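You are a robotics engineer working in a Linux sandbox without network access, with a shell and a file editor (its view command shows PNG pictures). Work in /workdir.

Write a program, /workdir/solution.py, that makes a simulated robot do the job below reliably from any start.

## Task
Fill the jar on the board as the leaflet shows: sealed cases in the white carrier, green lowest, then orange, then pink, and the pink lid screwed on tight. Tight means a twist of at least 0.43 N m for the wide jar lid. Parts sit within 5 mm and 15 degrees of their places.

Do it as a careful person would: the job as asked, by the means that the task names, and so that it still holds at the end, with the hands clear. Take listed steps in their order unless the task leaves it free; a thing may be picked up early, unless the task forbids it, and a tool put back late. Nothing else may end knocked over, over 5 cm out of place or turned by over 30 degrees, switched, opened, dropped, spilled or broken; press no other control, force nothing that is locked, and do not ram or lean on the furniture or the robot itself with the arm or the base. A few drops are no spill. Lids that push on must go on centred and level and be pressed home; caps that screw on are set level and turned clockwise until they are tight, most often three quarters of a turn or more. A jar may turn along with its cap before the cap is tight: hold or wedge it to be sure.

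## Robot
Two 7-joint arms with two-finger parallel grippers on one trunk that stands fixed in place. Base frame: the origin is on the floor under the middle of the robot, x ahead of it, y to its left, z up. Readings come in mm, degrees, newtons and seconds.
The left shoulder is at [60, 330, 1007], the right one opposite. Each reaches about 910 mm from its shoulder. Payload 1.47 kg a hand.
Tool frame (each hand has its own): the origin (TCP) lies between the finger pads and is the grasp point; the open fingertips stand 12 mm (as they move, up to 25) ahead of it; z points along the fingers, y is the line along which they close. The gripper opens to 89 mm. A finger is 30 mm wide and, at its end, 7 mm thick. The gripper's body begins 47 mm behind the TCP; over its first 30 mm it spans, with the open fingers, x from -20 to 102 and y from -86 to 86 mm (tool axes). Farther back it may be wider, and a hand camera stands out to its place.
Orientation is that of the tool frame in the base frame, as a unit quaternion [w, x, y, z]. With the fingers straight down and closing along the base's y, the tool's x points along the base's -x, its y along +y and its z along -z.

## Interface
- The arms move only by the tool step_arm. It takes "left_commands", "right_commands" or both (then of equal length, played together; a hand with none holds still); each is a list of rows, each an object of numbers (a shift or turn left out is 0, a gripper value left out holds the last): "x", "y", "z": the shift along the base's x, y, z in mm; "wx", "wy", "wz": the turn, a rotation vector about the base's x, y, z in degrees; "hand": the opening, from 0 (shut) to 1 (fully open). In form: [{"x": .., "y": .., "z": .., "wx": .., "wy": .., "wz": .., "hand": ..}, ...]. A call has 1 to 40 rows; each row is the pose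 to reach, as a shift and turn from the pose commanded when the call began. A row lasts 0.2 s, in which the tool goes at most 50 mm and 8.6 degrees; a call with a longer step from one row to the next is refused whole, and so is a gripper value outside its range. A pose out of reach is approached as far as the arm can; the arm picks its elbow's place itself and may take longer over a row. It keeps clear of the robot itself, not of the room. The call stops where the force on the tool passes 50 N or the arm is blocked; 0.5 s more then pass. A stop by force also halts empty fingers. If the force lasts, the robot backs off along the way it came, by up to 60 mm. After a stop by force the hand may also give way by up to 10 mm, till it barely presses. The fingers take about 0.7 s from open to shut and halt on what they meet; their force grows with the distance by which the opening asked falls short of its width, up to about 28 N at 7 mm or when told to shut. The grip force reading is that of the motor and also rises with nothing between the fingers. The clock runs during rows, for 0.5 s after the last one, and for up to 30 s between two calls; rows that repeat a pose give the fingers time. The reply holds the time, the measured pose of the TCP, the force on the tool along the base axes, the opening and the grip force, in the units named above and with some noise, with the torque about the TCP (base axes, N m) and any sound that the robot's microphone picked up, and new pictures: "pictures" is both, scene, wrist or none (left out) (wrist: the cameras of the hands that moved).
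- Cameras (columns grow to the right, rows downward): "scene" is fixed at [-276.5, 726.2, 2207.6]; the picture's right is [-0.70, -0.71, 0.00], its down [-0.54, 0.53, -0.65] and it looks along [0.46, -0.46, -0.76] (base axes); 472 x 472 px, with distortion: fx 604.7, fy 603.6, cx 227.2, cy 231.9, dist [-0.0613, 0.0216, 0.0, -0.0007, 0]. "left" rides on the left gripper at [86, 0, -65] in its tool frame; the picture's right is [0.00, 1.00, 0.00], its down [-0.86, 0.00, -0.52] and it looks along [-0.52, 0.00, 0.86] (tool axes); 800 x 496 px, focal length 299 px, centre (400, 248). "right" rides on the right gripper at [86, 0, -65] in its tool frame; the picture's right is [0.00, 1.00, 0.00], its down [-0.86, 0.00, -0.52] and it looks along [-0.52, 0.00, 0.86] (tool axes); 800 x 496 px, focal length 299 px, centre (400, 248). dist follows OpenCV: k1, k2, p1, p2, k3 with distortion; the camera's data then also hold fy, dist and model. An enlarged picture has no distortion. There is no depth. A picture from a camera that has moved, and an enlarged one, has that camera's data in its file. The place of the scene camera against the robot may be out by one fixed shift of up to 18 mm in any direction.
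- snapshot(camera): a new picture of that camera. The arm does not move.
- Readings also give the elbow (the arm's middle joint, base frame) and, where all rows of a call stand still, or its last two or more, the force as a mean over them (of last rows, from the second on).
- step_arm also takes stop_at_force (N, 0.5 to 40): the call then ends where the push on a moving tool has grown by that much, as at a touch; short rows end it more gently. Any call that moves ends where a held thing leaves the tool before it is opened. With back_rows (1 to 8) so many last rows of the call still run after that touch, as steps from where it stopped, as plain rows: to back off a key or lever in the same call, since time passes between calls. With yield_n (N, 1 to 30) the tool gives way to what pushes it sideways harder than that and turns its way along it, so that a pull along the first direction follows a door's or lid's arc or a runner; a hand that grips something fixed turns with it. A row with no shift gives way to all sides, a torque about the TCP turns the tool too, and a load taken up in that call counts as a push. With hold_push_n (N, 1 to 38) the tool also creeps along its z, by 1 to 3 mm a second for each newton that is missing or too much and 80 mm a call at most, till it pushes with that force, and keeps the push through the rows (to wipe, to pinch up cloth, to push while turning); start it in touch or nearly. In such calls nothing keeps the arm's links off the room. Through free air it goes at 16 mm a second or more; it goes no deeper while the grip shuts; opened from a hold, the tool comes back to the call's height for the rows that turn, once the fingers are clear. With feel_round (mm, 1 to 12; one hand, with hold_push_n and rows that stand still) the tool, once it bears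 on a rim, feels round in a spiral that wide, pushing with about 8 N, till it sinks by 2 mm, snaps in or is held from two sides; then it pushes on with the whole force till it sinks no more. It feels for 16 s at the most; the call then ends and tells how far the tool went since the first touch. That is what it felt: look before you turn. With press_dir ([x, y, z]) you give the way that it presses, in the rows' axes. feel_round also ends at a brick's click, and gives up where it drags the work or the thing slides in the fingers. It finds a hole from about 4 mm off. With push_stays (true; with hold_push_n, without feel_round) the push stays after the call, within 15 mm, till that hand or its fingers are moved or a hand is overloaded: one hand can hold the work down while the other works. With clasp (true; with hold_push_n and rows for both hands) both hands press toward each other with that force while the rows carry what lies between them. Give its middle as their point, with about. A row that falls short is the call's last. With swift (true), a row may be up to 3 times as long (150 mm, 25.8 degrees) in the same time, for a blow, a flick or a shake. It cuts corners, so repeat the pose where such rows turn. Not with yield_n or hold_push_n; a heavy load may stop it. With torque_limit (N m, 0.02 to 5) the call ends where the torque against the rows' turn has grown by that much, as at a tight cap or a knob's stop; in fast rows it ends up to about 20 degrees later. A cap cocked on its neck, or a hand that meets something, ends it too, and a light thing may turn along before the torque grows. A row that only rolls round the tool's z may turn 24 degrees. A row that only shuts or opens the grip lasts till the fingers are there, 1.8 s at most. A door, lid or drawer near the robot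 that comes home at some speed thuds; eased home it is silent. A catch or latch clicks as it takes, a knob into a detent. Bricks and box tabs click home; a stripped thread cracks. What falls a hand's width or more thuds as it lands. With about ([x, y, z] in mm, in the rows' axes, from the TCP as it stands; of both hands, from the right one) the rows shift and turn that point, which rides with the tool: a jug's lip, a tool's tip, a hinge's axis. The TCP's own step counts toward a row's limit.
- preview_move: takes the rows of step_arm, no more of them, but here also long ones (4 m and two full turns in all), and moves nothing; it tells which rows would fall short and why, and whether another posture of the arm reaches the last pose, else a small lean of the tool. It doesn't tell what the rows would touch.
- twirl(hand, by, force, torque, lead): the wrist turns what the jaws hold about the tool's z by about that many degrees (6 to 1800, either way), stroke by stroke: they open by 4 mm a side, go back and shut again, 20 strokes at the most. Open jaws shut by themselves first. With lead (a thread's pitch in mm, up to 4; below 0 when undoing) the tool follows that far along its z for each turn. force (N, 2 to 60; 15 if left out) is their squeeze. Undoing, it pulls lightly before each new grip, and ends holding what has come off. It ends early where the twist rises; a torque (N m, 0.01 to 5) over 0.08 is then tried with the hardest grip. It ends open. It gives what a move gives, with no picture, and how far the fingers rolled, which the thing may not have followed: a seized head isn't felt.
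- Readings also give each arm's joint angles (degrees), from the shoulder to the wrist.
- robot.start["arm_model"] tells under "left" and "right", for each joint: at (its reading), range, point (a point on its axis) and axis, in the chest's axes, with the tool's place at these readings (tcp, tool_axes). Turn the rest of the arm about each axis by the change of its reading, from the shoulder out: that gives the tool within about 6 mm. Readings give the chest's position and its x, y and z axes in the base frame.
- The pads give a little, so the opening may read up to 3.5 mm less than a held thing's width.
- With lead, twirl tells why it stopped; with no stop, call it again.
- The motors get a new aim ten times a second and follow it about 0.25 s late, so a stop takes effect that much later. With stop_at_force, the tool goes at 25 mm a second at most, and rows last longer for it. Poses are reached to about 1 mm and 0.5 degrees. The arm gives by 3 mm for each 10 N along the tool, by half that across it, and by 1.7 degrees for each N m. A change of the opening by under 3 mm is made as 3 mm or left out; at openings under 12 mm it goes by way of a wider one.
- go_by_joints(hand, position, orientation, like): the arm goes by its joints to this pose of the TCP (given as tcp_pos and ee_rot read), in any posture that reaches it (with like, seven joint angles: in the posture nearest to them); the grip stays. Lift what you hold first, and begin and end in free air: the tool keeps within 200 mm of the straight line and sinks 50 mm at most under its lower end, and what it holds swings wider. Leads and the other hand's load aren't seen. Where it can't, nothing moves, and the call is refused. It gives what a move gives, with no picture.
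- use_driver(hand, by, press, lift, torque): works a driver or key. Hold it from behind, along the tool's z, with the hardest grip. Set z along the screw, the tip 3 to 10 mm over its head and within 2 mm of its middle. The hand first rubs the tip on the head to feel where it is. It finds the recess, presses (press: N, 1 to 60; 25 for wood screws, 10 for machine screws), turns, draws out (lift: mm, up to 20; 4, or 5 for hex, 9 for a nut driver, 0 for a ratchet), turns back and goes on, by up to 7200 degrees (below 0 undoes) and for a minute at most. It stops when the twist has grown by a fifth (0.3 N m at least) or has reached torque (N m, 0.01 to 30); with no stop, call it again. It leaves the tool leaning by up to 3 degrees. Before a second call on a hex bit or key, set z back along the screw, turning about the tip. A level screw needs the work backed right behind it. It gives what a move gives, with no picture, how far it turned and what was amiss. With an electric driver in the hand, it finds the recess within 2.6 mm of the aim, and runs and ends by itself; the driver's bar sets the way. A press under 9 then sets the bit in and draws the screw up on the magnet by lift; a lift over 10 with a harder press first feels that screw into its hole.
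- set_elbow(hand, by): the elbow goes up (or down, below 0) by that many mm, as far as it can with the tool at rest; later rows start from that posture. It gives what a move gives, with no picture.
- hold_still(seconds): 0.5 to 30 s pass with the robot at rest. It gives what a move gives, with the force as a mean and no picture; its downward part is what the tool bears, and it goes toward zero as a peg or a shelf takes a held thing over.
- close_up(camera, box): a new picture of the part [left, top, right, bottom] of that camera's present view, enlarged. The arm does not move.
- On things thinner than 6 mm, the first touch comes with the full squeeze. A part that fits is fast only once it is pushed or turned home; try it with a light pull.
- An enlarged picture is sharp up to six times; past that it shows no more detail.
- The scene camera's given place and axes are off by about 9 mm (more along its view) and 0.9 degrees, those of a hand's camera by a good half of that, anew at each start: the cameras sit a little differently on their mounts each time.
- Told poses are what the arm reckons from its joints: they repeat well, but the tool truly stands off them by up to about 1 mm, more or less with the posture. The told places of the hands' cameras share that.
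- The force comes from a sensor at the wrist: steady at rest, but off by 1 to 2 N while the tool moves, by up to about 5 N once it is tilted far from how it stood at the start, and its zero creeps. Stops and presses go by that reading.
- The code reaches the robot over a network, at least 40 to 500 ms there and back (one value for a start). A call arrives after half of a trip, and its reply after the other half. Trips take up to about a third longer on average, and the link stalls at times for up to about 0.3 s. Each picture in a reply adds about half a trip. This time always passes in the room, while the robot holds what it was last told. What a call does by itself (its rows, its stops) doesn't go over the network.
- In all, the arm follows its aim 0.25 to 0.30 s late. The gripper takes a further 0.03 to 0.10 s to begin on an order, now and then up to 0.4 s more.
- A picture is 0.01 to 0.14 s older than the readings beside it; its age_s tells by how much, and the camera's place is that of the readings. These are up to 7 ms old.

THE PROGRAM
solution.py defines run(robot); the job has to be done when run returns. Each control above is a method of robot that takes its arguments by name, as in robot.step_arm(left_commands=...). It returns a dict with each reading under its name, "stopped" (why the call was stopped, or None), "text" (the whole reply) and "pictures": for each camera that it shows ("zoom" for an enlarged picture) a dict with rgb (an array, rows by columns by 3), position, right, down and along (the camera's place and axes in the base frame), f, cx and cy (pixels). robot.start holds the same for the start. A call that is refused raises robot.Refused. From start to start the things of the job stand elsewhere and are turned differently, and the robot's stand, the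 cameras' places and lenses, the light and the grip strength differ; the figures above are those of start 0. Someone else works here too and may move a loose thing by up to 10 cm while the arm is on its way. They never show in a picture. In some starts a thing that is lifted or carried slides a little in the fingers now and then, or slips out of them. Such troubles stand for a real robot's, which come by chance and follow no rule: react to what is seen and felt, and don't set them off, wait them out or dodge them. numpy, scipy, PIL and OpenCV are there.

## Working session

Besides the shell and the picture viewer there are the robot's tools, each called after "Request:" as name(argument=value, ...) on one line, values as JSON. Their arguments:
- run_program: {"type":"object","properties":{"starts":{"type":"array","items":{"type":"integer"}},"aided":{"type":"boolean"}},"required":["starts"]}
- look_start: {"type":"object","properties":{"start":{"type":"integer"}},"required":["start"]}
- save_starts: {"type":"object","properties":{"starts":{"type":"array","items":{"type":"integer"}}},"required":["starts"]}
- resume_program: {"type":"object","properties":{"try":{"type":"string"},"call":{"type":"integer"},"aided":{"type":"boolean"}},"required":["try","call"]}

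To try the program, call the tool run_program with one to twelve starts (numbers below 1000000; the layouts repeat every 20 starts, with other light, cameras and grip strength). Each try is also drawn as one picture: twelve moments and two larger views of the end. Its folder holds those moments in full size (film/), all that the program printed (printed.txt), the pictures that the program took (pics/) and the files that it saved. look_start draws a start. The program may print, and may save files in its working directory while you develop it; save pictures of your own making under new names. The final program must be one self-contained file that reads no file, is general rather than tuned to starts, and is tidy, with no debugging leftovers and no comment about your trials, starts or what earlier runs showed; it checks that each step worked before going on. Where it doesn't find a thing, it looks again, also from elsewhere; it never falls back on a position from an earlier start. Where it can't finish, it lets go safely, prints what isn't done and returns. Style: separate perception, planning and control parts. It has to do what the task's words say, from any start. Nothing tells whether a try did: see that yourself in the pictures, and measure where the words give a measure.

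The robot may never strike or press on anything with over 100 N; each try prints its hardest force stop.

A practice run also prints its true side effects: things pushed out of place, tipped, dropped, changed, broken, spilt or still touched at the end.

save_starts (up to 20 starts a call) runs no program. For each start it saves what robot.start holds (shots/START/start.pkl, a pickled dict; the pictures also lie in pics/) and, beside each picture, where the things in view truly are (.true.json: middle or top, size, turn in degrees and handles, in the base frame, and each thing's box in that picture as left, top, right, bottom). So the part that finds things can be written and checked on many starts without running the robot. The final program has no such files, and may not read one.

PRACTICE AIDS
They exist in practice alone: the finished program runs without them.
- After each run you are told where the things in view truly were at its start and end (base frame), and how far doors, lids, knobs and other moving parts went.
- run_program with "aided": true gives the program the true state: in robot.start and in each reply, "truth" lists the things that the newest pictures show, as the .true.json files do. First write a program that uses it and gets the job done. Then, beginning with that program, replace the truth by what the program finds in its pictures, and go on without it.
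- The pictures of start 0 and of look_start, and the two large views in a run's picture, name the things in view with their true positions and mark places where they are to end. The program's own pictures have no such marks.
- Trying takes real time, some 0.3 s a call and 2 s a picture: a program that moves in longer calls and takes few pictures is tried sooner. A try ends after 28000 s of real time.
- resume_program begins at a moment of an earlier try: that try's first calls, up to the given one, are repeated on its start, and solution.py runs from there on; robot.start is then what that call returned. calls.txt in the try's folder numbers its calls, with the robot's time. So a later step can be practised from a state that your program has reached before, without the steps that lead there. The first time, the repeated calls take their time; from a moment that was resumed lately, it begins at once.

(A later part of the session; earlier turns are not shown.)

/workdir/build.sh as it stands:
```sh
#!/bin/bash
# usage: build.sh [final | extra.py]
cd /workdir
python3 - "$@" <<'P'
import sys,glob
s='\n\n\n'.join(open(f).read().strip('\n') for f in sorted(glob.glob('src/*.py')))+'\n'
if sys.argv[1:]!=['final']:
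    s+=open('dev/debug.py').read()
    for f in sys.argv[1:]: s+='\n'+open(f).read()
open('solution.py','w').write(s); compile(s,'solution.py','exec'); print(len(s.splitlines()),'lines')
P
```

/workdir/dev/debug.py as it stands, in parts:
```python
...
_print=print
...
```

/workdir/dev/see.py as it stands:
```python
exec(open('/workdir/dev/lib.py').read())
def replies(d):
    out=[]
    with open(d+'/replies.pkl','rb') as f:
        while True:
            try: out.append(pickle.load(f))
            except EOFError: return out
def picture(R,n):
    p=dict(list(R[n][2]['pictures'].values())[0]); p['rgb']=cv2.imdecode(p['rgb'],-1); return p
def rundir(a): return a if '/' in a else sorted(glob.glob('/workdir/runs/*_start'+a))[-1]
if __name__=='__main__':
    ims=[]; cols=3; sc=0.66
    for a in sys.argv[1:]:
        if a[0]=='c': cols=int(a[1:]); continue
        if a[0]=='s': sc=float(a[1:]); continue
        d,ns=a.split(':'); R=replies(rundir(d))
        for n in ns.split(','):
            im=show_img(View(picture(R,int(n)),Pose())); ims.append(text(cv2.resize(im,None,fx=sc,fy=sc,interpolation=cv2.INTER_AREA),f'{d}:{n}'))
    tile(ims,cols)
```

Request:
run_program(starts=[696,697,698,699,700,701,702,703,704,705,706,707])

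```text
start 696: the program ran to its end; ended at 546 s after 275 calls; force stops 0; side effects: none; picture: runs/036_start696/film.png
truly, at the start (base frame, mm): case carrier middle [279.0, -37.0, 805.0], turned 20.0 degrees; sealed case middle [480.0, 253.0, 765.0], turned -1.0 degrees; sealed case middle [231.0, 87.0, 766.0], turned 132.0 degrees; sealed case middle [381.0, -166.0, 770.0], turned -74.0 degrees; sealed case middle [482.0, 147.0, 770.0], turned 170.0 degrees; sealed case middle [461.0, 60.0, 770.0], turned -170.0 degrees; sealed case middle [307.0, -300.0, 770.0], turned -152.0 degrees; sealed case middle [376.0, 90.0, 770.0], turned -167.0 degrees; sealed case middle [387.0, 188.0, 770.0], turned 44.0 degrees; sealed case middle [296.0, 212.0, 770.0], turned 153.0 degrees; wide jar lid middle [433.0, -289.0, 782.0], turned -164.0 degrees; jar lid middle [605.0, -98.0, 859.0], turned -160.0 degrees; wide jar middle [437.0, -40.0, 810.0], turned -90.0 degrees; jar leaflet middle [620.0, -375.0, 883.0], turned -90.0 degrees; jar board middle [377.0, -40.0, 759.0], turned -90.0 degrees; knobbed jar middle [605.0, -98.0, 800.0], turned -160.0 degrees
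truly, at the end (base frame, mm): case carrier middle [437.0, -42.0, 809.0], turned 59.0 degrees; sealed case middle [451.0, -18.0, 778.0], turned 149.0 degrees; sealed case middle [411.0, -40.0, 778.0], turned -93.0 degrees; sealed case middle [451.0, -65.0, 778.0], turned 29.0 degrees; sealed case middle [453.0, -19.0, 796.0], turned 150.0 degrees; sealed case middle [410.0, -41.0, 796.0], turned -93.0 degrees; sealed case middle [450.0, -66.0, 796.0], turned 30.0 degrees; sealed case middle [412.0, -42.0, 813.0], turned -91.0 degrees; sealed case middle [451.0, -67.0, 813.0], turned 28.0 degrees; sealed case middle [453.0, -18.0, 813.0], turned 149.0 degrees; wide jar lid middle [437.0, -40.0, 867.0], turned -63.0 degrees
truly, parts that move: case lid turns from 0 (shut) to 170 (open) degrees: -0 at the start, -0 to -0 on the way, -0 at the end; case lid turns from 0 (shut) to 170 (open) degrees: -0 at the start, -0 to -0 on the way, -0 at the end; case lid turns from 0 (shut) to 170 (open) degrees: -0 at the start, -0 to -0 on the way, -0 at the end; case lid turns from 0 (shut) to 170 (open) degrees: -0 at the start, -0 to -0 on the way, -0 at the end
Trouble: the orange case is no longer where it was seen.
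Done: the jar is filled and its lid is tight.

start 697: the program ran to its end; ended at 813 s after 381 calls; force stops 0; side effects: none; picture: runs/036_start697/film.png
truly, at the start (base frame, mm): case carrier middle [355.0, 60.0, 805.0], turned -60.0 degrees; sealed case middle [523.0, 310.0, 770.0], turned -72.0 degrees; sealed case middle [373.0, 220.0, 770.0], turned 78.0 degrees; sealed case middle [491.0, -76.0, 770.0], turned 90.0 degrees; sealed case middle [560.0, 248.0, 770.0], turned -96.0 degrees; sealed case middle [438.0, 202.0, 770.0], turned 30.0 degrees; sealed case middle [280.0, -120.0, 765.0], turned -167.0 degrees; sealed case middle [379.0, 279.0, 770.0], turned -62.0 degrees; sealed case middle [314.0, -62.0, 770.0], turned 75.0 degrees; sealed case middle [453.0, 298.0, 770.0], turned 128.0 degrees; wide jar lid middle [475.0, -233.0, 780.0], turned 135.0 degrees; jar lid middle [655.0, 2.0, 859.0], turned -160.0 degrees; wide jar middle [487.0, 60.0, 810.0], turned -90.0 degrees; jar leaflet middle [670.0, -275.0, 883.0], turned -90.0 degrees; jar board middle [427.0, 60.0, 759.0], turned -90.0 degrees; knobbed jar middle [655.0, 2.0, 800.0], turned -160.0 degrees
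truly, at the end (base frame, mm): case carrier middle [487.0, 61.0, 809.0], turned -62.0 degrees; sealed case middle [500.0, 37.0, 778.0], turned 25.0 degrees; sealed case middle [461.0, 60.0, 778.0], turned -94.0 degrees; sealed case middle [502.0, 85.0, 778.0], turned 149.0 degrees; sealed case middle [460.0, 63.0, 796.0], turned -88.0 degrees; sealed case middle [502.0, 86.0, 796.0], turned 148.0 degrees; sealed case middle [501.0, 85.0, 813.0], turned 148.0 degrees; sealed case middle [499.0, 38.0, 813.0], turned 28.0 degrees; sealed case middle [460.0, 64.0, 813.0], turned -91.0 degrees; wide jar lid middle [487.0, 60.0, 867.0], turned -158.0 degrees
truly, parts that move: case lid turns from 0 (shut) to 170 (open) degrees: -0 at the start, -0 to -0 on the way, -0 at the end; case lid turns from 0 (shut) to 170 (open) degrees: -0 at the start, -0 to -0 on the way, -0 at the end; case lid turns from 0 (shut) to 170 (open) degrees: -0 at the start, -0 to -0 on the way, -0 at the end; case lid turns from 0 (shut) to 170 (open) degrees: -0 at the start, -0 to -0 on the way, -0 at the end
Trouble: the green case slipped out of the fingers.
Trouble: the green case is no longer where it was seen.
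Trouble: the green case is no longer where it was seen.
Done: the jar is filled and its lid is tight.

start 698: the program ran to its end; ended at 552 s after 278 calls; force stops 0; side effects: none; picture: runs/036_start698/film.png
truly, at the start (base frame, mm): case carrier middle [355.0, 60.0, 805.0], turned -60.0 degrees; sealed case middle [485.0, 319.0, 770.0], turned 122.0 degrees; sealed case middle [575.0, 237.0, 765.0], turned 19.0 degrees; sealed case middle [282.0, -72.0, 766.0], turned 25.0 degrees; sealed case middle [455.0, 185.0, 770.0], turned 126.0 degrees; sealed case middle [296.0, 275.0, 770.0], turned 15.0 degrees; sealed case middle [303.0, -213.0, 770.0], turned 133.0 degrees; sealed case middle [331.0, 351.0, 766.0], turned 33.0 degrees; sealed case middle [391.0, 240.0, 770.0], turned 59.0 degrees; sealed case middle [420.0, 336.0, 770.0], turned 162.0 degrees; wide jar lid middle [456.0, -163.0, 782.0], turned 162.0 degrees; wide jar middle [487.0, 60.0, 810.0], turned -90.0 degrees; jar board middle [427.0, 60.0, 759.0], turned -90.0 degrees; jar lid middle [655.0, 2.0, 859.0], turned -160.0 degrees; knobbed jar middle [655.0, 2.0, 800.0], turned -160.0 degrees; case lid middle [603.0, 392.0, 769.0], turned to -0.0 degrees (shut 0.0, open 170.0)
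truly, at the end (base frame, mm): case carrier middle [489.0, 61.0, 809.0], turned -59.0 degrees; sealed case middle [461.0, 61.0, 778.0], turned -89.0 degrees; sealed case middle [503.0, 85.0, 778.0], turned 153.0 degrees; sealed case middle [502.0, 37.0, 778.0], turned 28.0 degrees; sealed case middle [503.0, 84.0, 796.0], turned 152.0 degrees; sealed case middle [463.0, 60.0, 796.0], turned -89.0 degrees; sealed case middle [503.0, 37.0, 796.0], turned 31.0 degrees; sealed case middle [504.0, 38.0, 813.0], turned 31.0 degrees; sealed case middle [462.0, 62.0, 813.0], turned -89.0 degrees; wide jar lid middle [487.0, 61.0, 867.0], turned -70.0 degrees
truly, parts that move: case lid turns from 0 (shut) to 170 (open) degrees: -0 at the start, -0 to -0 on the way, -0 at the end; case lid turns from 0 (shut) to 170 (open) degrees: -0 at the start, -0 to -0 on the way, -0 at the end; case lid turns from 0 (shut) to 170 (open) degrees: -0 at the start, -0 to -0 on the way, -0 at the end; case lid turns from 0 (shut) to 170 (open) degrees: -0 at the start, -0 to -0 on the way, -0 at the end
Trouble: the green case is no longer where it was seen.
Trouble: the pink case slipped out of the fingers.
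Done: the jar is filled and its lid is tight.

start 699: the program ran to its end; ended at 563 s after 303 calls; force stops 0; side effects: none; picture: runs/036_start699/film.png
truly, at the start (base frame, mm): case carrier middle [305.0, -90.0, 805.0], turned -60.0 degrees; sealed case middle [461.0, 21.0, 770.0], turned 119.0 degrees; sealed case middle [315.0, 82.0, 770.0], turned 84.0 degrees; sealed case middle [309.0, -211.0, 770.0], turned -82.0 degrees; sealed case middle [308.0, 156.0, 770.0], turned 136.0 degrees; sealed case middle [393.0, 27.0, 770.0], turned -45.0 degrees; sealed case middle [478.0, -228.0, 770.0], turned 12.0 degrees; sealed case middle [387.0, 162.0, 770.0], turned 123.0 degrees; sealed case middle [231.0, -202.0, 765.0], turned 90.0 degrees; sealed case middle [230.0, 123.0, 765.0], turned -3.0 degrees; wide jar lid middle [427.0, -357.0, 782.0], turned -10.0 degrees; wide jar middle [437.0, -90.0, 810.0], turned -90.0 degrees; jar lid middle [605.0, -148.0, 859.0], turned -160.0 degrees; jar board middle [377.0, -90.0, 759.0], turned -90.0 degrees; jar leaflet middle [620.0, -425.0, 883.0], turned -90.0 degrees; case lid middle [553.0, 242.0, 769.0], turned to -0.0 degrees (shut 0.0, open 170.0)
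truly, at the end (base frame, mm): case carrier middle [438.0, -91.0, 809.0], turned -178.0 degrees; sealed case middle [412.0, -92.0, 778.0], turned -86.0 degrees; sealed case middle [451.0, -69.0, 778.0], turned 150.0 degrees; sealed case middle [450.0, -68.0, 796.0], turned 153.0 degrees; sealed case middle [411.0, -92.0, 796.0], turned -86.0 degrees; sealed case middle [453.0, -115.0, 796.0], turned 26.0 degrees; sealed case middle [451.0, -67.0, 813.0], turned 152.0 degrees; sealed case middle [411.0, -93.0, 813.0], turned -87.0 degrees; sealed case middle [453.0, -115.0, 813.0], turned 32.0 degrees; wide jar lid middle [437.0, -91.0, 867.0], turned 86.0 degrees
truly, parts that move: case lid turns from 0 (shut) to 170 (open) degrees: -0 at the start, -0 to -0 on the way, -0 at the end; case lid turns from 0 (shut) to 170 (open) degrees: -0 at the start, -0 to -0 on the way, -0 at the end; case lid turns from 0 (shut) to 170 (open) degrees: -0 at the start, -0 to -0 on the way, -0 at the end; case lid turns from 0 (shut) to 170 (open) degrees: -0 at the start, -0 to -0 on the way, -0 at the end
Trouble: the green case is no longer where it was seen.
Trouble: the pink case is no longer where it was seen.
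Done: the jar is filled and its lid is tight.

start 700: the program ran to its end; ended at 599 s after 285 calls; force stops 0; side effects: none; picture: runs/036_start700/film.png
truly, at the start (base frame, mm): case carrier middle [484.0, -2.0, 805.0], turned -87.0 degrees; sealed case middle [603.0, 265.0, 770.0], turned -7.0 degrees; sealed case middle [663.0, 281.0, 770.0], turned 120.0 degrees; sealed case middle [518.0, -104.0, 770.0], turned 33.0 degrees; sealed case middle [705.0, 121.0, 770.0], turned -103.0 degrees; sealed case middle [637.0, 127.0, 770.0], turned -7.0 degrees; sealed case middle [449.0, -244.0, 770.0], turned 116.0 degrees; sealed case middle [575.0, 147.0, 770.0], turned -35.0 degrees; sealed case middle [443.0, -156.0, 770.0], turned -166.0 degrees; sealed case middle [460.0, 271.0, 770.0], turned 12.0 degrees; wide jar lid middle [627.0, -230.0, 782.0], turned 69.0 degrees; jar board middle [577.0, 10.0, 759.0], turned -90.0 degrees; wide jar middle [637.0, 10.0, 810.0], turned -90.0 degrees
truly, at the end (base frame, mm): case carrier middle [638.0, 10.0, 809.0], turned -62.0 degrees; sealed case middle [612.0, 16.0, 778.0], turned -94.0 degrees; sealed case middle [652.0, 35.0, 813.0], turned 148.0 degrees; wide jar lid middle [637.0, 10.0, 867.0], turned 139.0 degrees
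truly, parts that move: case lid turns from 0 (shut) to 170 (open) degrees: -0 at the start, -0 to -0 on the way, -0 at the end; case lid turns from 0 (shut) to 170 (open) degrees: -0 at the start, -0 to -0 on the way, -0 at the end; case lid turns from 0 (shut) to 170 (open) degrees: -0 at the start, -0 to -0 on the way, -0 at the end; case lid turns from 0 (shut) to 170 (open) degrees: -0 at the start, -0 to -0 on the way, -0 at the end
Trouble: the carrier slipped out of the fingers.
Done: the jar is filled and its lid is tight.

start 701: the program ran to its end; ended at 583 s after 308 calls; force stops 0; side effects: none; picture: runs/036_start701/film.png
truly, at the start (base frame, mm): case carrier middle [455.0, -40.0, 805.0], turned -60.0 degrees; sealed case middle [536.0, 83.0, 770.0], turned -18.0 degrees; sealed case middle [677.0, 139.0, 764.0], turned 89.0 degrees; sealed case middle [484.0, -239.0, 770.0], turned -162.0 degrees; sealed case middle [603.0, 219.0, 770.0], turned -123.0 degrees; sealed case middle [445.0, 198.0, 770.0], turned -145.0 degrees; sealed case middle [384.0, -243.0, 767.0], turned -71.0 degrees; sealed case middle [509.0, 191.0, 770.0], turned 110.0 degrees; sealed case middle [472.0, -169.0, 770.0], turned -30.0 degrees; sealed case middle [650.0, 57.0, 770.0], turned 81.0 degrees; wide jar lid middle [585.0, -225.0, 782.0], turned -90.0 degrees; wide jar middle [587.0, -40.0, 810.0], turned -90.0 degrees; jar board middle [527.0, -40.0, 759.0], turned -90.0 degrees; case lid middle [703.0, 292.0, 769.0], turned to -0.0 degrees (shut 0.0, open 170.0); spare case middle [703.0, 292.0, 759.0], turned -96.0 degrees; case lid middle [755.0, 285.0, 769.0], turned to -0.0 degrees (shut 0.0, open 170.0)
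truly, at the end (base frame, mm): case carrier middle [588.0, -39.0, 809.0], turned 178.0 degrees; sealed case middle [561.0, -38.0, 778.0], turned -93.0 degrees; sealed case middle [602.0, -62.0, 778.0], turned 36.0 degrees; sealed case middle [604.0, -18.0, 778.0], turned 149.0 degrees; sealed case middle [604.0, -16.0, 796.0], turned 145.0 degrees; sealed case middle [562.0, -35.0, 796.0], turned -94.0 degrees; sealed case middle [601.0, -63.0, 796.0], turned 27.0 degrees; sealed case middle [562.0, -36.0, 813.0], turned -92.0 degrees; sealed case middle [604.0, -16.0, 813.0], turned 148.0 degrees; sealed case middle [602.0, -62.0, 813.0], turned 26.0 degrees; wide jar lid middle [587.0, -40.0, 867.0], turned -22.0 degrees
truly, parts that move: case lid turns from 0 (shut) to 170 (open) degrees: -0 at the start, -0 to -0 on the way, -0 at the end; case lid turns from 0 (shut) to 170 (open) degrees: -0 at the start, -0 to -0 on the way, -0 at the end; case lid turns from 0 (shut) to 170 (open) degrees: -0 at the start, -0 to -0 on the way, -0 at the end; case lid turns from 0 (shut) to 170 (open) degrees: -0 at the start, -0 to -0 on the way, -0 at the end
Done: the jar is filled and its lid is tight.

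start 702: the program ran to its end; ended at 816 s after 407 calls; force stops 0; side effects: none; picture: runs/036_start702/film.png
truly, at the start (base frame, mm): case carrier middle [305.0, -40.0, 805.0], turned -60.0 degrees; sealed case middle [483.0, 63.0, 770.0], turned -178.0 degrees; sealed case middle [413.0, 238.0, 770.0], turned 17.0 degrees; sealed case middle [302.0, -174.0, 770.0], turned -80.0 degrees; sealed case middle [305.0, 120.0, 770.0], turned 88.0 degrees; sealed case middle [404.0, -151.0, 770.0], turned -37.0 degrees; sealed case middle [250.0, -270.0, 770.0], turned 55.0 degrees; sealed case middle [521.0, 141.0, 767.0], turned -69.0 degrees; sealed case middle [390.0, 74.0, 770.0], turned -93.0 degrees; sealed case middle [244.0, 232.0, 770.0], turned -176.0 degrees; wide jar lid middle [407.0, -303.0, 782.0], turned -87.0 degrees; wide jar middle [437.0, -40.0, 810.0], turned -90.0 degrees; jar board middle [377.0, -40.0, 759.0], turned -90.0 degrees; jar lid middle [605.0, -98.0, 859.0], turned -160.0 degrees; jar leaflet middle [620.0, -375.0, 883.0], turned -90.0 degrees; knobbed jar middle [605.0, -98.0, 800.0], turned -160.0 degrees
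truly, at the end (base frame, mm): case carrier middle [437.0, -42.0, 809.0], turned -179.0 degrees; sealed case middle [451.0, -17.0, 778.0], turned 151.0 degrees; sealed case middle [410.0, -40.0, 778.0], turned -82.0 degrees; sealed case middle [453.0, -64.0, 778.0], turned 34.0 degrees; sealed case middle [410.0, -44.0, 796.0], turned -88.0 degrees; sealed case middle [452.0, -20.0, 813.0], turned 152.0 degrees; wide jar lid middle [437.0, -40.0, 867.0], turned 10.0 degrees
truly, parts that move: case lid turns from 0 (shut) to 170 (open) degrees: -0 at the start, -0 to -0 on the way, -0 at the end; case lid turns from 0 (shut) to 170 (open) degrees: -0 at the start, -0 to -0 on the way, -0 at the end; case lid turns from 0 (shut) to 170 (open) degrees: -0 at the start, -0 to -0 on the way, -0 at the end; case lid turns from 0 (shut) to 170 (open) degrees: -0 at the start, -0 to -0 on the way, -0 at the end
Trouble: the green case is no longer where it was seen.
Trouble: the pink case slipped out of the fingers.
Done: the jar is filled and its lid is tight.

start 703: the program ran to its end; ended at 363 s after 216 calls; force stops 0; side effects: none; picture: runs/036_start703/film.png
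truly, at the start (base frame, mm): case carrier middle [312.0, 87.0, 805.0], turned 89.0 degrees; sealed case middle [501.0, 232.0, 770.0], turned 53.0 degrees; sealed case middle [425.0, 241.0, 770.0], turned -141.0 degrees; sealed case middle [276.0, -55.0, 765.0], turned -79.0 degrees; sealed case middle [413.0, 172.0, 770.0], turned 108.0 degrees; sealed case middle [384.0, -14.0, 770.0], turned -46.0 degrees; sealed case middle [421.0, -88.0, 770.0], turned -177.0 degrees; sealed case middle [478.0, 353.0, 765.0], turned 109.0 degrees; sealed case middle [487.0, -94.0, 770.0], turned 163.0 degrees; sealed case middle [284.0, 195.0, 767.0], turned 125.0 degrees; wide jar lid middle [455.0, -231.0, 780.0], turned 97.0 degrees; wide jar middle [487.0, 60.0, 810.0], turned -90.0 degrees; jar board middle [427.0, 60.0, 759.0], turned -90.0 degrees; jar leaflet middle [670.0, -275.0, 883.0], turned -90.0 degrees; jar lid middle [655.0, 2.0, 859.0], turned -160.0 degrees
truly, at the end (base frame, mm): case carrier middle [488.0, 61.0, 809.0], turned -180.0 degrees; sealed case middle [502.0, 84.0, 778.0], turned 152.0 degrees; sealed case middle [461.0, 60.0, 778.0], turned -90.0 degrees; sealed case middle [502.0, 37.0, 778.0], turned 28.0 degrees; sealed case middle [461.0, 59.0, 796.0], turned -89.0 degrees; sealed case middle [501.0, 36.0, 796.0], turned 26.0 degrees; sealed case middle [503.0, 87.0, 796.0], turned 148.0 degrees; sealed case middle [502.0, 36.0, 813.0], turned 30.0 degrees; sealed case middle [502.0, 85.0, 813.0], turned 150.0 degrees; sealed case middle [284.0, 195.0, 767.0], turned 125.0 degrees; wide jar lid middle [455.0, -231.0, 780.0], turned 97.0 degrees; jar board middle [427.0, 60.0, 759.0], turned -90.0 degrees; wide jar middle [488.0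, 60.0, 810.0], turned -90.0 degrees; case lid middle [603.0, 392.0, 769.0], turned to -0.0 degrees (shut 0.0, open 170.0); spare case middle [603.0, 392.0, 759.0], turned -96.0 degrees; knobbed jar middle [655.0, 2.0, 800.0], turned -160.0 degrees
truly, parts that move: case lid turns from 0 (shut) to 170 (open) degrees: -0 at the start, -0 to -0 on the way, -0 at the end; case lid turns from 0 (shut) to 170 (open) degrees: -0 at the start, -0 to -0 on the way, -0 at the end; case lid turns from 0 (shut) to 170 (open) degrees: -0 at the start, -0 to -0 on the way, -0 at the end; case lid turns from 0 (shut) to 170 (open) degrees: -0 at the start, -0 to -0 on the way, -0 at the end
Trouble: the green case slipped out of the fingers.
Trouble: the fingers met something on their way to the pink case.
Trouble: the right arm was stopped short of its goal.
Trouble: the right arm was stopped short of its goal.
Trouble: the right arm was stopped short of its goal.
Trouble: the right arm was stopped short of its goal.
Trouble: the right arm was stopped short of its goal.
Trouble: the right arm was stopped short of its goal.
Trouble: the right arm was stopped short of its goal.
Trouble: the right arm was stopped short of its goal.
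Trouble: the right arm was stopped short of its goal.
Trouble: the right arm was stopped short of its goal.
Trouble: the right arm was stopped short of its goal.
Trouble: the right arm was stopped short of its goal.
Trouble: the right arm was stopped short of its goal.
Trouble: the right arm was stopped short of its goal.
Trouble: the right arm was stopped short of its goal.
Not done: 1 pink case(s) not packed; the lid is not screwed on tight.

start 704: the program ran to its end; ended at 542 s after 255 calls; force stops 0; side effects: none; picture: runs/036_start704/film.png
truly, at the start (base frame, mm): case carrier middle [355.0, 10.0, 805.0], turned -60.0 degrees; sealed case middle [509.0, 283.0, 770.0], turned -47.0 degrees; sealed case middle [334.0, 245.0, 770.0], turned -110.0 degrees; sealed case middle [283.0, -188.0, 766.0], turned -34.0 degrees; sealed case middle [444.0, 238.0, 770.0], turned -63.0 degrees; sealed case middle [448.0, 155.0, 770.0], turned -158.0 degrees; sealed case middle [305.0, -265.0, 770.0], turned 141.0 degrees; sealed case middle [506.0, 182.0, 770.0], turned -96.0 degrees; sealed case middle [377.0, -243.0, 770.0], turned -113.0 degrees; sealed case middle [309.0, 188.0, 770.0], turned 94.0 degrees; wide jar lid middle [485.0, -175.0, 782.0], turned -90.0 degrees; jar lid middle [655.0, -48.0, 859.0], turned -160.0 degrees; wide jar middle [487.0, 10.0, 810.0], turned -90.0 degrees; jar board middle [427.0, 10.0, 759.0], turned -90.0 degrees; jar leaflet middle [670.0, -325.0, 883.0], turned -90.0 degrees; knobbed jar middle [655.0, -48.0, 800.0], turned -160.0 degrees
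truly, at the end (base frame, mm): case carrier middle [485.0, 8.0, 809.0], turned -178.0 degrees; sealed case middle [499.0, 34.0, 778.0], turned 148.0 degrees; sealed case middle [500.0, -16.0, 778.0], turned 30.0 degrees; sealed case middle [458.0, 9.0, 778.0], turned -88.0 degrees; sealed case middle [459.0, 4.0, 796.0], turned -88.0 degrees; sealed case middle [497.0, 32.0, 796.0], turned 146.0 degrees; sealed case middle [501.0, -13.0, 796.0], turned 31.0 degrees; sealed case middle [501.0, -17.0, 813.0], turned 31.0 degrees; sealed case middle [499.0, 31.0, 813.0], turned 154.0 degrees; sealed case middle [457.0, 7.0, 813.0], turned -88.0 degrees; wide jar lid middle [487.0, 10.0, 867.0], turned -21.0 degrees
truly, parts that move: case lid turns from 0 (shut) to 170 (open) degrees: -0 at the start, -0 to -0 on the way, -0 at the end; case lid turns from 0 (shut) to 170 (open) degrees: -0 at the start, -0 to -0 on the way, -0 at the end; case lid turns from 0 (shut) to 170 (open) degrees: -0 at the start, -0 to -0 on the way, -0 at the end; case lid turns from 0 (shut) to 170 (open) degrees: -0 at the start, -0 to -0 on the way, -0 at the end
Trouble: the green case slipped out of the fingers.
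Done: the jar is filled and its lid is tight.

start 705: the program ran to its end; ended at 439 s after 236 calls; force stops 0; side effects: none; picture: runs/036_start705/film.png
truly, at the start (base frame, mm): case carrier middle [305.0, 60.0, 805.0], turned -60.0 degrees; sealed case middle [496.0, 310.0, 770.0], turned 92.0 degrees; sealed case middle [476.0, 174.0, 770.0], turned -82.0 degrees; sealed case middle [478.0, -43.0, 770.0], turned -89.0 degrees; sealed case middle [284.0, 215.0, 770.0], turned -141.0 degrees; sealed case middle [414.0, 215.0, 770.0], turned -5.0 degrees; sealed case middle [282.0, -201.0, 770.0], turned 58.0 degrees; sealed case middle [378.0, 339.0, 770.0], turned 78.0 degrees; sealed case middle [318.0, -100.0, 770.0], turned 66.0 degrees; sealed case middle [343.0, 192.0, 770.0], turned 0.0 degrees; wide jar lid middle [419.0, -226.0, 781.0], turned -116.0 degrees; wide jar middle [437.0, 60.0, 810.0], turned -90.0 degrees; jar lid middle [605.0, 2.0, 859.0], turned -160.0 degrees; jar board middle [377.0, 60.0, 759.0], turned -90.0 degrees; knobbed jar middle [605.0, 2.0, 800.0], turned -160.0 degrees; jar leaflet middle [620.0, -275.0, 883.0], turned -90.0 degrees
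truly, at the end (base frame, mm): case carrier middle [437.0, 60.0, 809.0], turned -178.0 degrees; sealed case middle [452.0, 82.0, 778.0], turned 161.0 degrees; sealed case middle [410.0, 59.0, 778.0], turned -87.0 degrees; sealed case middle [453.0, 38.0, 778.0], turned 33.0 degrees; sealed case middle [450.0, 86.0, 796.0], turned 154.0 degrees; sealed case middle [411.0, 62.0, 796.0], turned -88.0 degrees; sealed case middle [412.0, 60.0, 813.0], turned -87.0 degrees; sealed case middle [449.0, 85.0, 813.0], turned 153.0 degrees; wide jar lid middle [437.0, 60.0, 867.0], turned 15.0 degrees
truly, parts that move: case lid turns from 0 (shut) to 170 (open) degrees: -0 at the start, -0 to -0 on the way, -0 at the end; case lid turns from 0 (shut) to 170 (open) degrees: -0 at the start, -0 to -0 on the way, -0 at the end; case lid turns from 0 (shut) to 170 (open) degrees: -0 at the start, -0 to -0 on the way, -0 at the end; case lid turns from 0 (shut) to 170 (open) degrees: -0 at the start, -0 to -0 on the way, -0 at the end
Done: the jar is filled and its lid is tight.

start 706: the program ran to its end; ended at 535 s after 297 calls; force stops 0; side effects: none; picture: runs/036_start706/film.png
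truly, at the start (base frame, mm): case carrier middle [355.0, 10.0, 805.0], turned -60.0 degrees; sealed case middle [499.0, 302.0, 765.0], turned -90.0 degrees; sealed case middle [523.0, 110.0, 770.0], turned 36.0 degrees; sealed case middle [304.0, -170.0, 770.0], turned 15.0 degrees; sealed case middle [295.0, -115.0, 770.0], turned -175.0 degrees; sealed case middle [315.0, 192.0, 770.0], turned 104.0 degrees; sealed case middle [361.0, -266.0, 770.0], turned -4.0 degrees; sealed case middle [551.0, 261.0, 770.0], turned 1.0 degrees; sealed case middle [352.0, -100.0, 770.0], turned -98.0 degrees; sealed case middle [466.0, 109.0, 770.0], turned 176.0 degrees; wide jar lid middle [476.0, -195.0, 782.0], turned 82.0 degrees; wide jar middle [487.0, 10.0, 810.0], turned -90.0 degrees; jar board middle [427.0, 10.0, 759.0], turned -90.0 degrees; jar lid middle [655.0, -48.0, 859.0], turned -160.0 degrees; jar leaflet middle [670.0, -325.0, 883.0], turned -90.0 degrees; knobbed jar middle [655.0, -48.0, 800.0], turned -160.0 degrees
truly, at the end (base frame, mm): case carrier middle [490.0, 10.0, 809.0], turned -178.0 degrees; sealed case middle [463.0, 12.0, 778.0], turned -91.0 degrees; sealed case middle [502.0, -14.0, 778.0], turned 32.0 degrees; sealed case middle [504.0, 34.0, 778.0], turned 158.0 degrees; sealed case middle [503.0, -13.0, 796.0], turned 38.0 degrees; sealed case middle [503.0, 35.0, 796.0], turned 152.0 degrees; sealed case middle [463.0, 11.0, 796.0], turned -92.0 degrees; sealed case middle [505.0, -11.0, 813.0], turned 33.0 degrees; sealed case middle [463.0, 10.0, 813.0], turned -87.0 degrees; sealed case middle [502.0, 35.0, 813.0], turned 155.0 degrees; wide jar lid middle [487.0, 10.0, 867.0], turned -147.0 degrees
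truly, parts that move: case lid turns from 0 (shut) to 170 (open) degrees: -0 at the start, -0 to -0 on the way, -0 at the end; case lid turns from 0 (shut) to 170 (open) degrees: -0 at the start, -0 to -0 on the way, -0 at the end; case lid turns from 0 (shut) to 170 (open) degrees: -0 at the start, -0 to -0 on the way, -0 at the end; case lid turns from 0 (shut) to 170 (open) degrees: -0 at the start, -0 to -0 on the way, -0 at the end
Done: the jar is filled and its lid is tight.

start 707: the program ran to its end; ended at 671 s after 342 calls; force stops 0; side effects: none; picture: runs/036_start707/film.png
truly, at the start (base frame, mm): case carrier middle [344.0, 89.0, 805.0], turned 83.0 degrees; sealed case middle [576.0, 218.0, 765.0], turned -165.0 degrees; sealed case middle [295.0, 248.0, 770.0], turned -175.0 degrees; sealed case middle [280.0, -133.0, 765.0], turned 176.0 degrees; sealed case middle [283.0, 187.0, 766.0], turned -118.0 degrees; sealed case middle [423.0, 207.0, 770.0], turned 65.0 degrees; sealed case middle [353.0, -206.0, 770.0], turned 9.0 degrees; sealed case middle [433.0, 337.0, 770.0], turned 27.0 degrees; sealed case middle [352.0, -50.0, 770.0], turned -98.0 degrees; sealed case middle [352.0, 295.0, 770.0], turned -113.0 degrees; wide jar lid middle [446.0, -174.0, 782.0], turned -1.0 degrees; jar lid middle [655.0, 2.0, 859.0], turned -160.0 degrees; jar leaflet middle [670.0, -275.0, 883.0], turned -90.0 degrees; wide jar middle [487.0, 60.0, 810.0], turned -90.0 degrees; jar board middle [427.0, 60.0, 759.0], turned -90.0 degrees; knobbed jar middle [655.0, 2.0, 800.0], turned -160.0 degrees
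truly, at the end (base frame, mm): case carrier middle [486.0, 60.0, 809.0], turned 179.0 degrees; wide jar lid middle [487.0, 60.0, 867.0], turned 69.0 degrees
truly, parts that move: case lid turns from 0 (shut) to 170 (open) degrees: -0 at the start, -0 to -0 on the way, -0 at the end; case lid turns from 0 (shut) to 170 (open) degrees: -0 at the start, -0 to -0 on the way, -0 at the end; case lid turns from 0 (shut) to 170 (open) degrees: -0 at the start, -0 to -0 on the way, -0 at the end; case lid turns from 0 (shut) to 170 (open) degrees: -0 at the start, -0 to -0 on the way, -0 at the end
Done: the jar is filled and its lid is tight.
```

```bash
cd /workdir/runs/036_start703; ls | head -20; ls pics | tail -8; sed -n 190,218p calls.txt | cut -c1-330
```

```text
calls.txt
film
film.png
pics
printed.txt
solution.py
224_zoom.json
224_zoom.png
228_right.json
228_right.png
229_zoom.json
229_zoom.png
232_zoom.json
232_zoom.png
190 333.1 s step_arm
191 333.2 s close_up
192 337.6 s go_by_joints
193 341.4 s go_by_joints
194 342.5 s step_arm
195 342.6 s snapshot
196 343.5 s close_up
197 346.2 s step_arm
198 347.1 s step_arm
199 347.3 s close_up
200 348.4 s step_arm
201 349.8 s step_arm
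202 350.9 s step_arm
203 351.8 s step_arm
204 352.7 s step_arm
205 353.6 s step_arm
206 354.5 s step_arm
207 355.4 s step_arm
208 356.3 s step_arm
209 357.1 s step_arm
210 358.0 s step_arm
211 358.9 s step_arm
212 359.8 s step_arm
213 360.7 s step_arm
214 361.6 s step_arm
215 362.5 s step_arm
216 363.4 s step_arm
```

View /workdir/runs/036_start703/film.png

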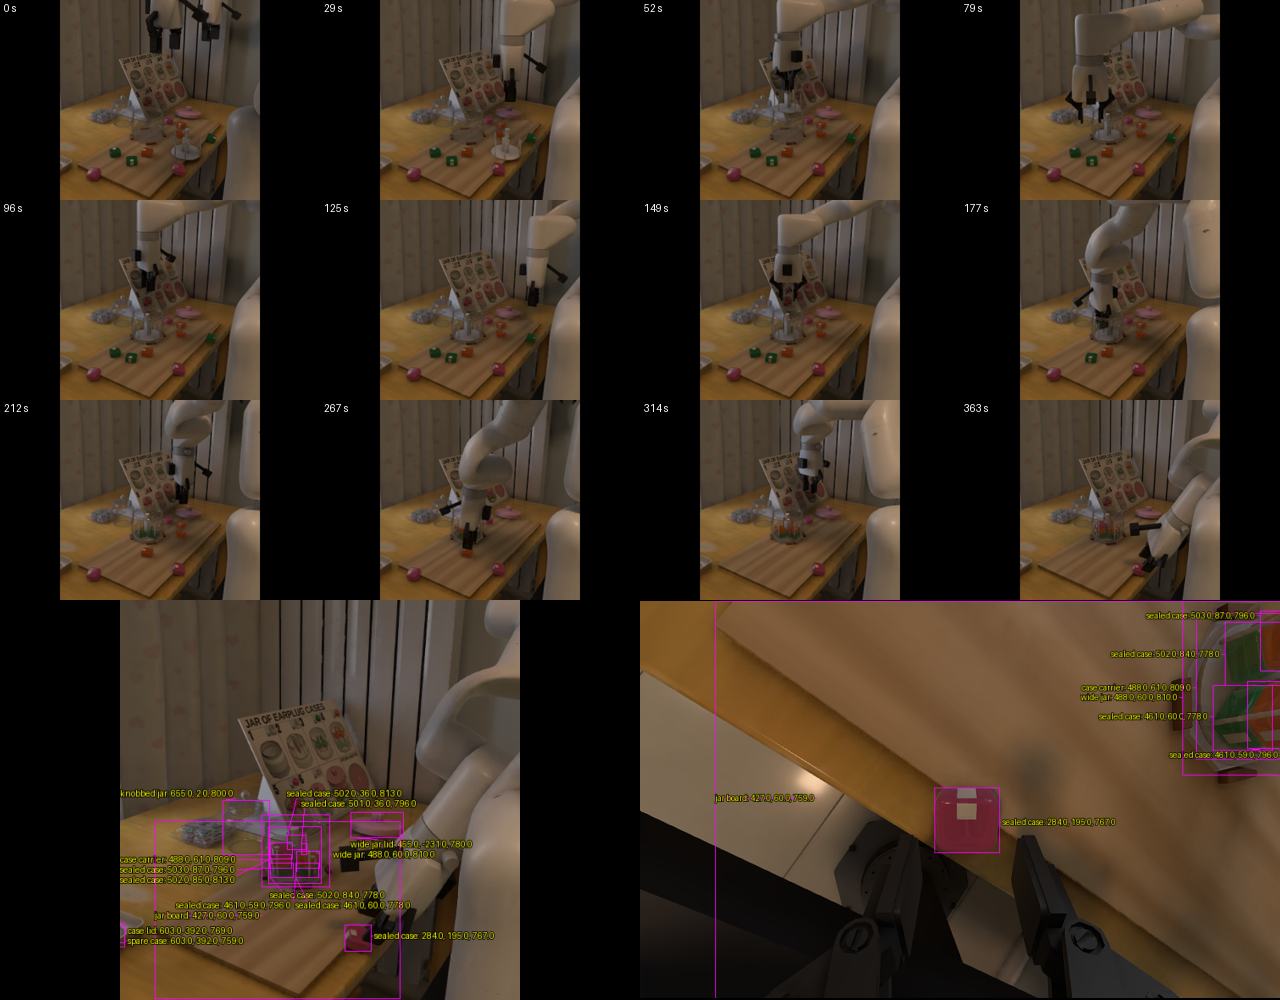

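```bash
cd /workdir; cat dev/debug.py; ls exp | tail -20; cat dev/data.py
```

```text
# ---------------- development layer (not part of the final program) ----------------
import pickle as _pk, time as _time, os as _os, traceback as _tb
np.set_printoptions(suppress=True, precision=1, linewidth=200)
_CAP=[520]; _LOG=[None]; _N=[0]; _T=[0.0]; _TR=[None]
def _log(*a):
    if _LOG[0] is None: _LOG[0]=open('log.txt','w')
    print('[%3d %5.1f]'%(_N[0],_T[0]),*a,file=_LOG[0],flush=True)
def _ps(p): return '%s yaw %.1f tilt %.1f'%(p.p,p.yaw,p.tilt)
def _strip(r):
    r=dict(r)
    if r.get('pictures'): r['pictures']={k:{a:(b if a!='rgb' else cv2.imencode('.png',b)[1]) for a,b in p.items()} for k,p in r['pictures'].items()}
    return r
class _Proxy:
    def __init__(s,robot,start):
        s._r=robot; s.start=start; s.Refused=robot.Refused; s._f=open('replies.pkl','wb'); _pk.dump(('start',{},_strip(start)),s._f)
    def __getattr__(s,name):
        fn=getattr(s._r,name)
        def call(**kw):
            _N[0]+=1
            if _N[0]>_CAP[0]: raise RuntimeError('call cap')
            try: r=fn(**kw)
            except s.Refused as e:
                _log('REFUSED',name,e); _pk.dump((name,kw,str(e)),s._f); s._f.flush(); raise
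            if r.get('truth'): _TR[0]=r['truth']
            _T[0]=r.get('time_s',_T[0]) or _T[0]
            _pk.dump((name,kw,_strip(r)),s._f); s._f.flush()
            return r
        return call
_cmd=Arm.command
def _command(self,control,goal,**kw):
    box={}; rob=self.robot
    class R:
        def __getattr__(s,name):
            if name!=control or box: return getattr(rob,name)
            def f(**k): box['r']=getattr(rob,control)(**k); return box['r']
            return f
    self.robot=R()
    try: return _cmd(self,control,goal,**kw)
    finally:
        self.robot=rob
        if 'r' in box:
            r=box['r']; n=self.name; t=r['text']
            extra=[l for l in t[t.index('chest axes'):].split('\n')[1:] if not l.startswith(('head pan','stopped in'))] if 'chest axes' in t else []
            e=goal.step_to(self.pose) if goal else np.zeros(6)
            _log(n[0],control[:4],'touch' if 'stop_at_force' in kw else '',self.pose.p,'err',e,'open',self.opening,'F',r[n+'_ft_force'],'T',r[n+'_ft_torque'],'j7 %.0f'%self.joints[6],(r['stopped'] or '')[:70],' '.join(extra).strip() if control!='twirl' else t[t.index('fingers rolled'):].replace('\n','; '))
Arm.command=_command
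_view=Arm.view
def _v(self,picture):
    before=self.pose; v=_view(self,picture); _log('   view',self.name[0],'f %.0f'%v.f,'pose drift',before.step_to(self.pose)); return v
Arm.view=_v
_fit=Model.fit; _depth=[0]
def _f(self,views,pose,freedom,*a):
    fit=_fit(self,views,pose,freedom,*a)
    if not _depth[0]: _log('   fit',[k for k,m in MODELS.items() if m.bodies is self.bodies],'sup %.2f'%fit.support,_ps(fit.pose),'moved',pose.step_to(fit.pose))
    return fit
Model.fit=_f
_spot=Scene.spot
def _s(self,view,kind,within):
    _depth[0]+=1
    try: fits=_spot(self,view,kind,within)
    finally: _depth[0]-=1
    for f in fits:
        if f.support>0: _log('   spot',kind,'sup %.2f'%f.support,_ps(f.pose),'rested',self.rested(Thing(kind,f.pose),view.camera.p).p,'seal %.2f'%sealed(view,kind,f.pose) if kind in LAYERS else '')
    return fits
Scene.spot=_s
_rb=Scene.read_bays
def _rbw(self,view,carrier,*a):
    _depth[0]+=1; _SE.clear()
    try: _rb(self,view,carrier,*a)
    finally: _depth[0]-=1
    _log('   BAYS',len(self.packed),' | '.join(_SE))
_SE=[]; _fs=find_seated
def find_seated(view,colour,seat):
    f=_fs(view,colour,seat); d=seat.inverse()*f.pose
    _SE.append('%s%d: %.0f° %.1f %.1f z%.1f t%.0f s%.2f l%.2f'%(colour[0],round(seat.yaw/120)%3,d.yaw,*d.p,d.tilt,f.support,sealed(view,colour,f.pose))); return f
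_cv=carve
def carve(views,colour,*a):
    free,odd=_cv(views,colour,*a); _log('   carve',colour,len(views),'free',free.sum()*8,'odd',odd.sum()*8); return free,odd
Scene.read_bays=_rbw
_gj=Job.look_into_jar
def _gjw(self):
    _gj(self); s=self.scene
    if s.carrier and not s.lid: _log('   CARRIER',_ps(s.carrier_seat(s.carrier.pose).inverse()*s.carrier.pose),'worst %.1f best %.1f %s'%(s.worst_miss(s.carrier.pose),s.worst_miss(s.best_stand(s.carrier.pose)),'off'*int(s.off_centre())) if s.full() else '')
Job.look_into_jar=_gjw
def _wrapfit(name):
    fn=globals()[name]
    def g(*a,**k):
        _depth[0]+=1
        try: fit=fn(*a,**k)
        finally: _depth[0]-=1
        _log('  ',name,'sup %.2f'%fit.support,_ps(fit.pose if name!='measure_mount' else NOMINAL_MOUNT.inverse()*fit.pose)); return fit
    globals()[name]=g
for _n in('fit_jar','find_board','measure_mount','find_lid_on_jar','find_carrier_in_jar','find_held','find_stray'): _wrapfit(_n)
def _wrapplan(name):
    fn=getattr(Planner,name)
    def g(self,*a):
        t=_time.time(); m=fn(self,*a)
        _log('   plan',name,'%.1fs'%(_time.time()-t),m and (m.arm,m.thing.kind,_ps(m.thing.pose),'grip',BAY_GRIPS.index(m.grip) if m.grip in BAY_GRIPS else 'w %.0f slant %.0f tip %s'%(m.thing.part.width,slant(m.thing.pose*m.grip),m.grip.backed(-fingertip(m.thing.part.width)).p),'bay',m.bay,'goal',_ps(m.goal)))
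        return m
    setattr(Planner,name,g)
for _n in('case_move','knob_move','unpacking','lifting'): _wrapplan(_n)
def _wrapstroke(name):
    fn=getattr(Planner,name)
    def g(self,*a):
        m=fn(self,*a); _log('   plan',name,m and (m.arm,m.start.p,'to',m.end.p)); return m
    setattr(Planner,name,g)
for _n in('straightening','dragging'): _wrapstroke(_n)
_print=print
def print(*a,**k):
    if 'file' not in k: _log('PRINT',*a); a=('[%d]'%_N[0],)+a
    _print(*a,**k)
def _dumpable(o):
    if isinstance(o,Pose): return ('Pose',o.p,o.R)
    if isinstance(o,Fit): return ('Fit',o.support,_dumpable(o.pose))
    if isinstance(o,Thing): return ('Thing',o.kind,_dumpable(o.pose))
    if isinstance(o,list): return [_dumpable(x) for x in o]
    if isinstance(o,dict): return {k:_dumpable(x) for k,x in o.items()}
    return o
def _undump(o):
    if isinstance(o,tuple) and len(o)==3 and isinstance(o[0],str) and o[0]=='Pose': return Pose(o[1],o[2])
    if isinstance(o,tuple) and len(o)==3 and isinstance(o[0],str) and o[0]=='Thing': return Thing(o[1],_undump(o[2]))
    if isinstance(o,tuple) and len(o)==3 and isinstance(o[0],str) and o[0]=='Fit': return Fit(_undump(o[2]),o[1])
    if isinstance(o,list): return [_undump(x) for x in o]
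    if isinstance(o,dict): return {k:_undump(x) for k,x in o.items()}
    return o
def _checkpoint(job):
    if job.scene.board is None: return
    st=dict(scene=_dumpable(vars(job.scene)),arm=job.arm.name,flags={k:getattr(job,k) for k in('surveyed','tight','troubled')},start=_strip(job.arm.robot.start),
            arms={n:_dumpable({k:(v if k!='finger_pictures' else [0,0,0]) for k,v in vars(a).items() if k!='robot'}) for n,a in job.arms.items()})
    _os.makedirs('ck',exist_ok=True); _pk.dump(st,open('ck/%d.pkl'%_N[0],'wb'))
def _unstrip(r):
    r=dict(r)
    if r.get('pictures'): r['pictures']={k:{a:(b if a!='rgb' else cv2.imdecode(b,-1)) for a,b in p.items()} for k,p in r['pictures'].items()}
    return r
def _restore(robot,path):
    st=_pk.load(open(path,'rb')); px=_Proxy(robot,_unstrip(st['start'])); job=Job(px)
    vars(job.scene).update(_undump(st['scene'])); vars(job).update(st['flags'])
    job.scene.packed={k:getattr(v,'pose',v) for k,v in job.scene.packed.items()}
    for n,a in st['arms'].items(): vars(job.arms[n]).update(_undump(a))
    job.arm=job.arms[st['arm']]; _N[0]=int(_os.path.basename(path)[:-4])
    return job
_rs=Scene.read_stray
def _rsw(self,views,carrier):
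    t=_rs(self,views,carrier)
    T=_TR[0] or []; T=T.get('things',[]) if isinstance(T,dict) else T
    if t: _log('   STRAY',t.kind,t.pose.p,'axis',t.pose.R[:,2].round(2).tolist(),'truth',[(x['centre'],x['yaw'],x['tilt']) for x in T if x['name']=='sealed case' and np.linalg.norm(x['centre']-t.pose.p)<14])
    return t
Scene.read_stray=_rsw
def _wrapstep(name):
    fn=getattr(Job,name)
    def g(self,*a,**k):
        _checkpoint(self); _log('=====',name,*[x for x in a if isinstance(x,(int,str))])
        try: return fn(self,*a,**k)
        except (ValueError,cv2.error): _log(_tb.format_exc()); raise
    g.__name__=name; setattr(Job,name,g)
for _n in list(TRIES)+['leave']: _wrapstep(_n)
_run=run
def run(robot):
    t0=_time.time()
    try:
        if 'RESUME' in globals(): RESUME(robot)
        else: _run(_Proxy(robot,robot.start))
    except Exception:
        _log(_tb.format_exc()); _print(_tb.format_exc()[-200:])
    _print('calls',_N[0],'robot s',_T[0],'real s %.0f'%(_time.time()-t0))
drop.py
drop1.py
drop2.py
drop3.py
drop4.py
lid.py
lid1.py
odrop.py
odrop2.py
res.py
settle.py
stress.py
tw1.py
tw2.py
tw3.py
tw4.py
exec(open('/workdir/dev/see.py').read().split("if __name__")[0])
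def run_views(d):
    """[(call, kind, view)] with the run's own calibration, and the board."""
    R=replies(d); cks=sorted(glob.glob(d+'/ck/*.pkl'),key=lambda f:int(os.path.basename(f)[:-4]))
    if R[0][2].get('time_s',0)>0 or len(cks)<2: return [],None
    st=load(cks[1]); f=d+'/mounts.pkl'
    if not os.path.exists(f):
        M={}
        for h in SIDES:
            ps=[picture(R,n) for n,(c,kw,r) in enumerate(R[:13]) if c=='snapshot' and kw['camera']==h]
            m=measure_mount(ps).pose; M[h]=(m.p,m.R)
        pickle.dump(M,open(f,'wb'))
    M=load(f); out=[]; op={}
    for n,(c,kw,r) in enumerate(R):
        if not isinstance(r,dict): continue
        for h in SIDES:
            if h+'_opening' in r: op[h]=r[h+'_opening']
        if c in('snapshot','close_up'):
            h=kw['camera']; p=picture(R,n); T=told(p)*NOMINAL_MOUNT.inverse()
            v=View(p,T*Pose(*M[h]),[(s,T) for s in finger_solids(op[h])],st['arms'][h]['board_chroma']); v.tool=T; v.opening=op[h]; v.arm=h
            out.append((n,c,v))
    return out,Pose(*st['scene']['board'][1:])
def ck_state(d,n):
    st=load(f'{d}/ck/{n}.pkl')
    def und(o):
        if isinstance(o,tuple) and len(o)==3 and isinstance(o[0],str) and o[0]=='Pose': return Pose(o[1],o[2])
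        if isinstance(o,tuple) and len(o)==3 and isinstance(o[0],str) and o[0]=='Thing': return Thing(o[1],und(o[2]))
        if isinstance(o,list): return [und(x) for x in o]
        if isinstance(o,dict): return {k:und(x) for k,x in o.items()}
        return o
    s=Scene(); vars(s).update(und(st['scene'])); return s,und(st['arms']),st
def ck_views(d,calls,first=0):
    """views at these calls, calibrated as the next checkpoint has it"""
    R=replies(d); cks=sorted(int(os.path.basename(f)[:-4]) for f in glob.glob(d+'/ck/*.pkl'))
    s,arms,_=ck_state(d,min([c for c in cks if c>=max(calls)] or [cks[-1]])); out=[]
    for n in calls:
        c,kw,r=R[n-first]; h=kw['camera']; p=picture(R,n-first); T=told(p)*NOMINAL_MOUNT.inverse()
        op=next(x[2][h+'_opening'] for x in R[n-first::-1] if isinstance(x[2],dict) and h+'_opening' in x[2])
        v=View(p,T*arms[h]['mount'],[(q,T) for q in finger_solids(op)],arms[h]['board_chroma']); v.tool=T; v.truth=r.get('truth'); out.append(v)
    return out,s
```

```bash
cd /workdir; cat > exp/stuck.py <<'P'
def RESUME(robot):
    _print(robot.start['text'][-900:])
P
./build.sh exp/stuck.py
```

```text
2487 lines
```

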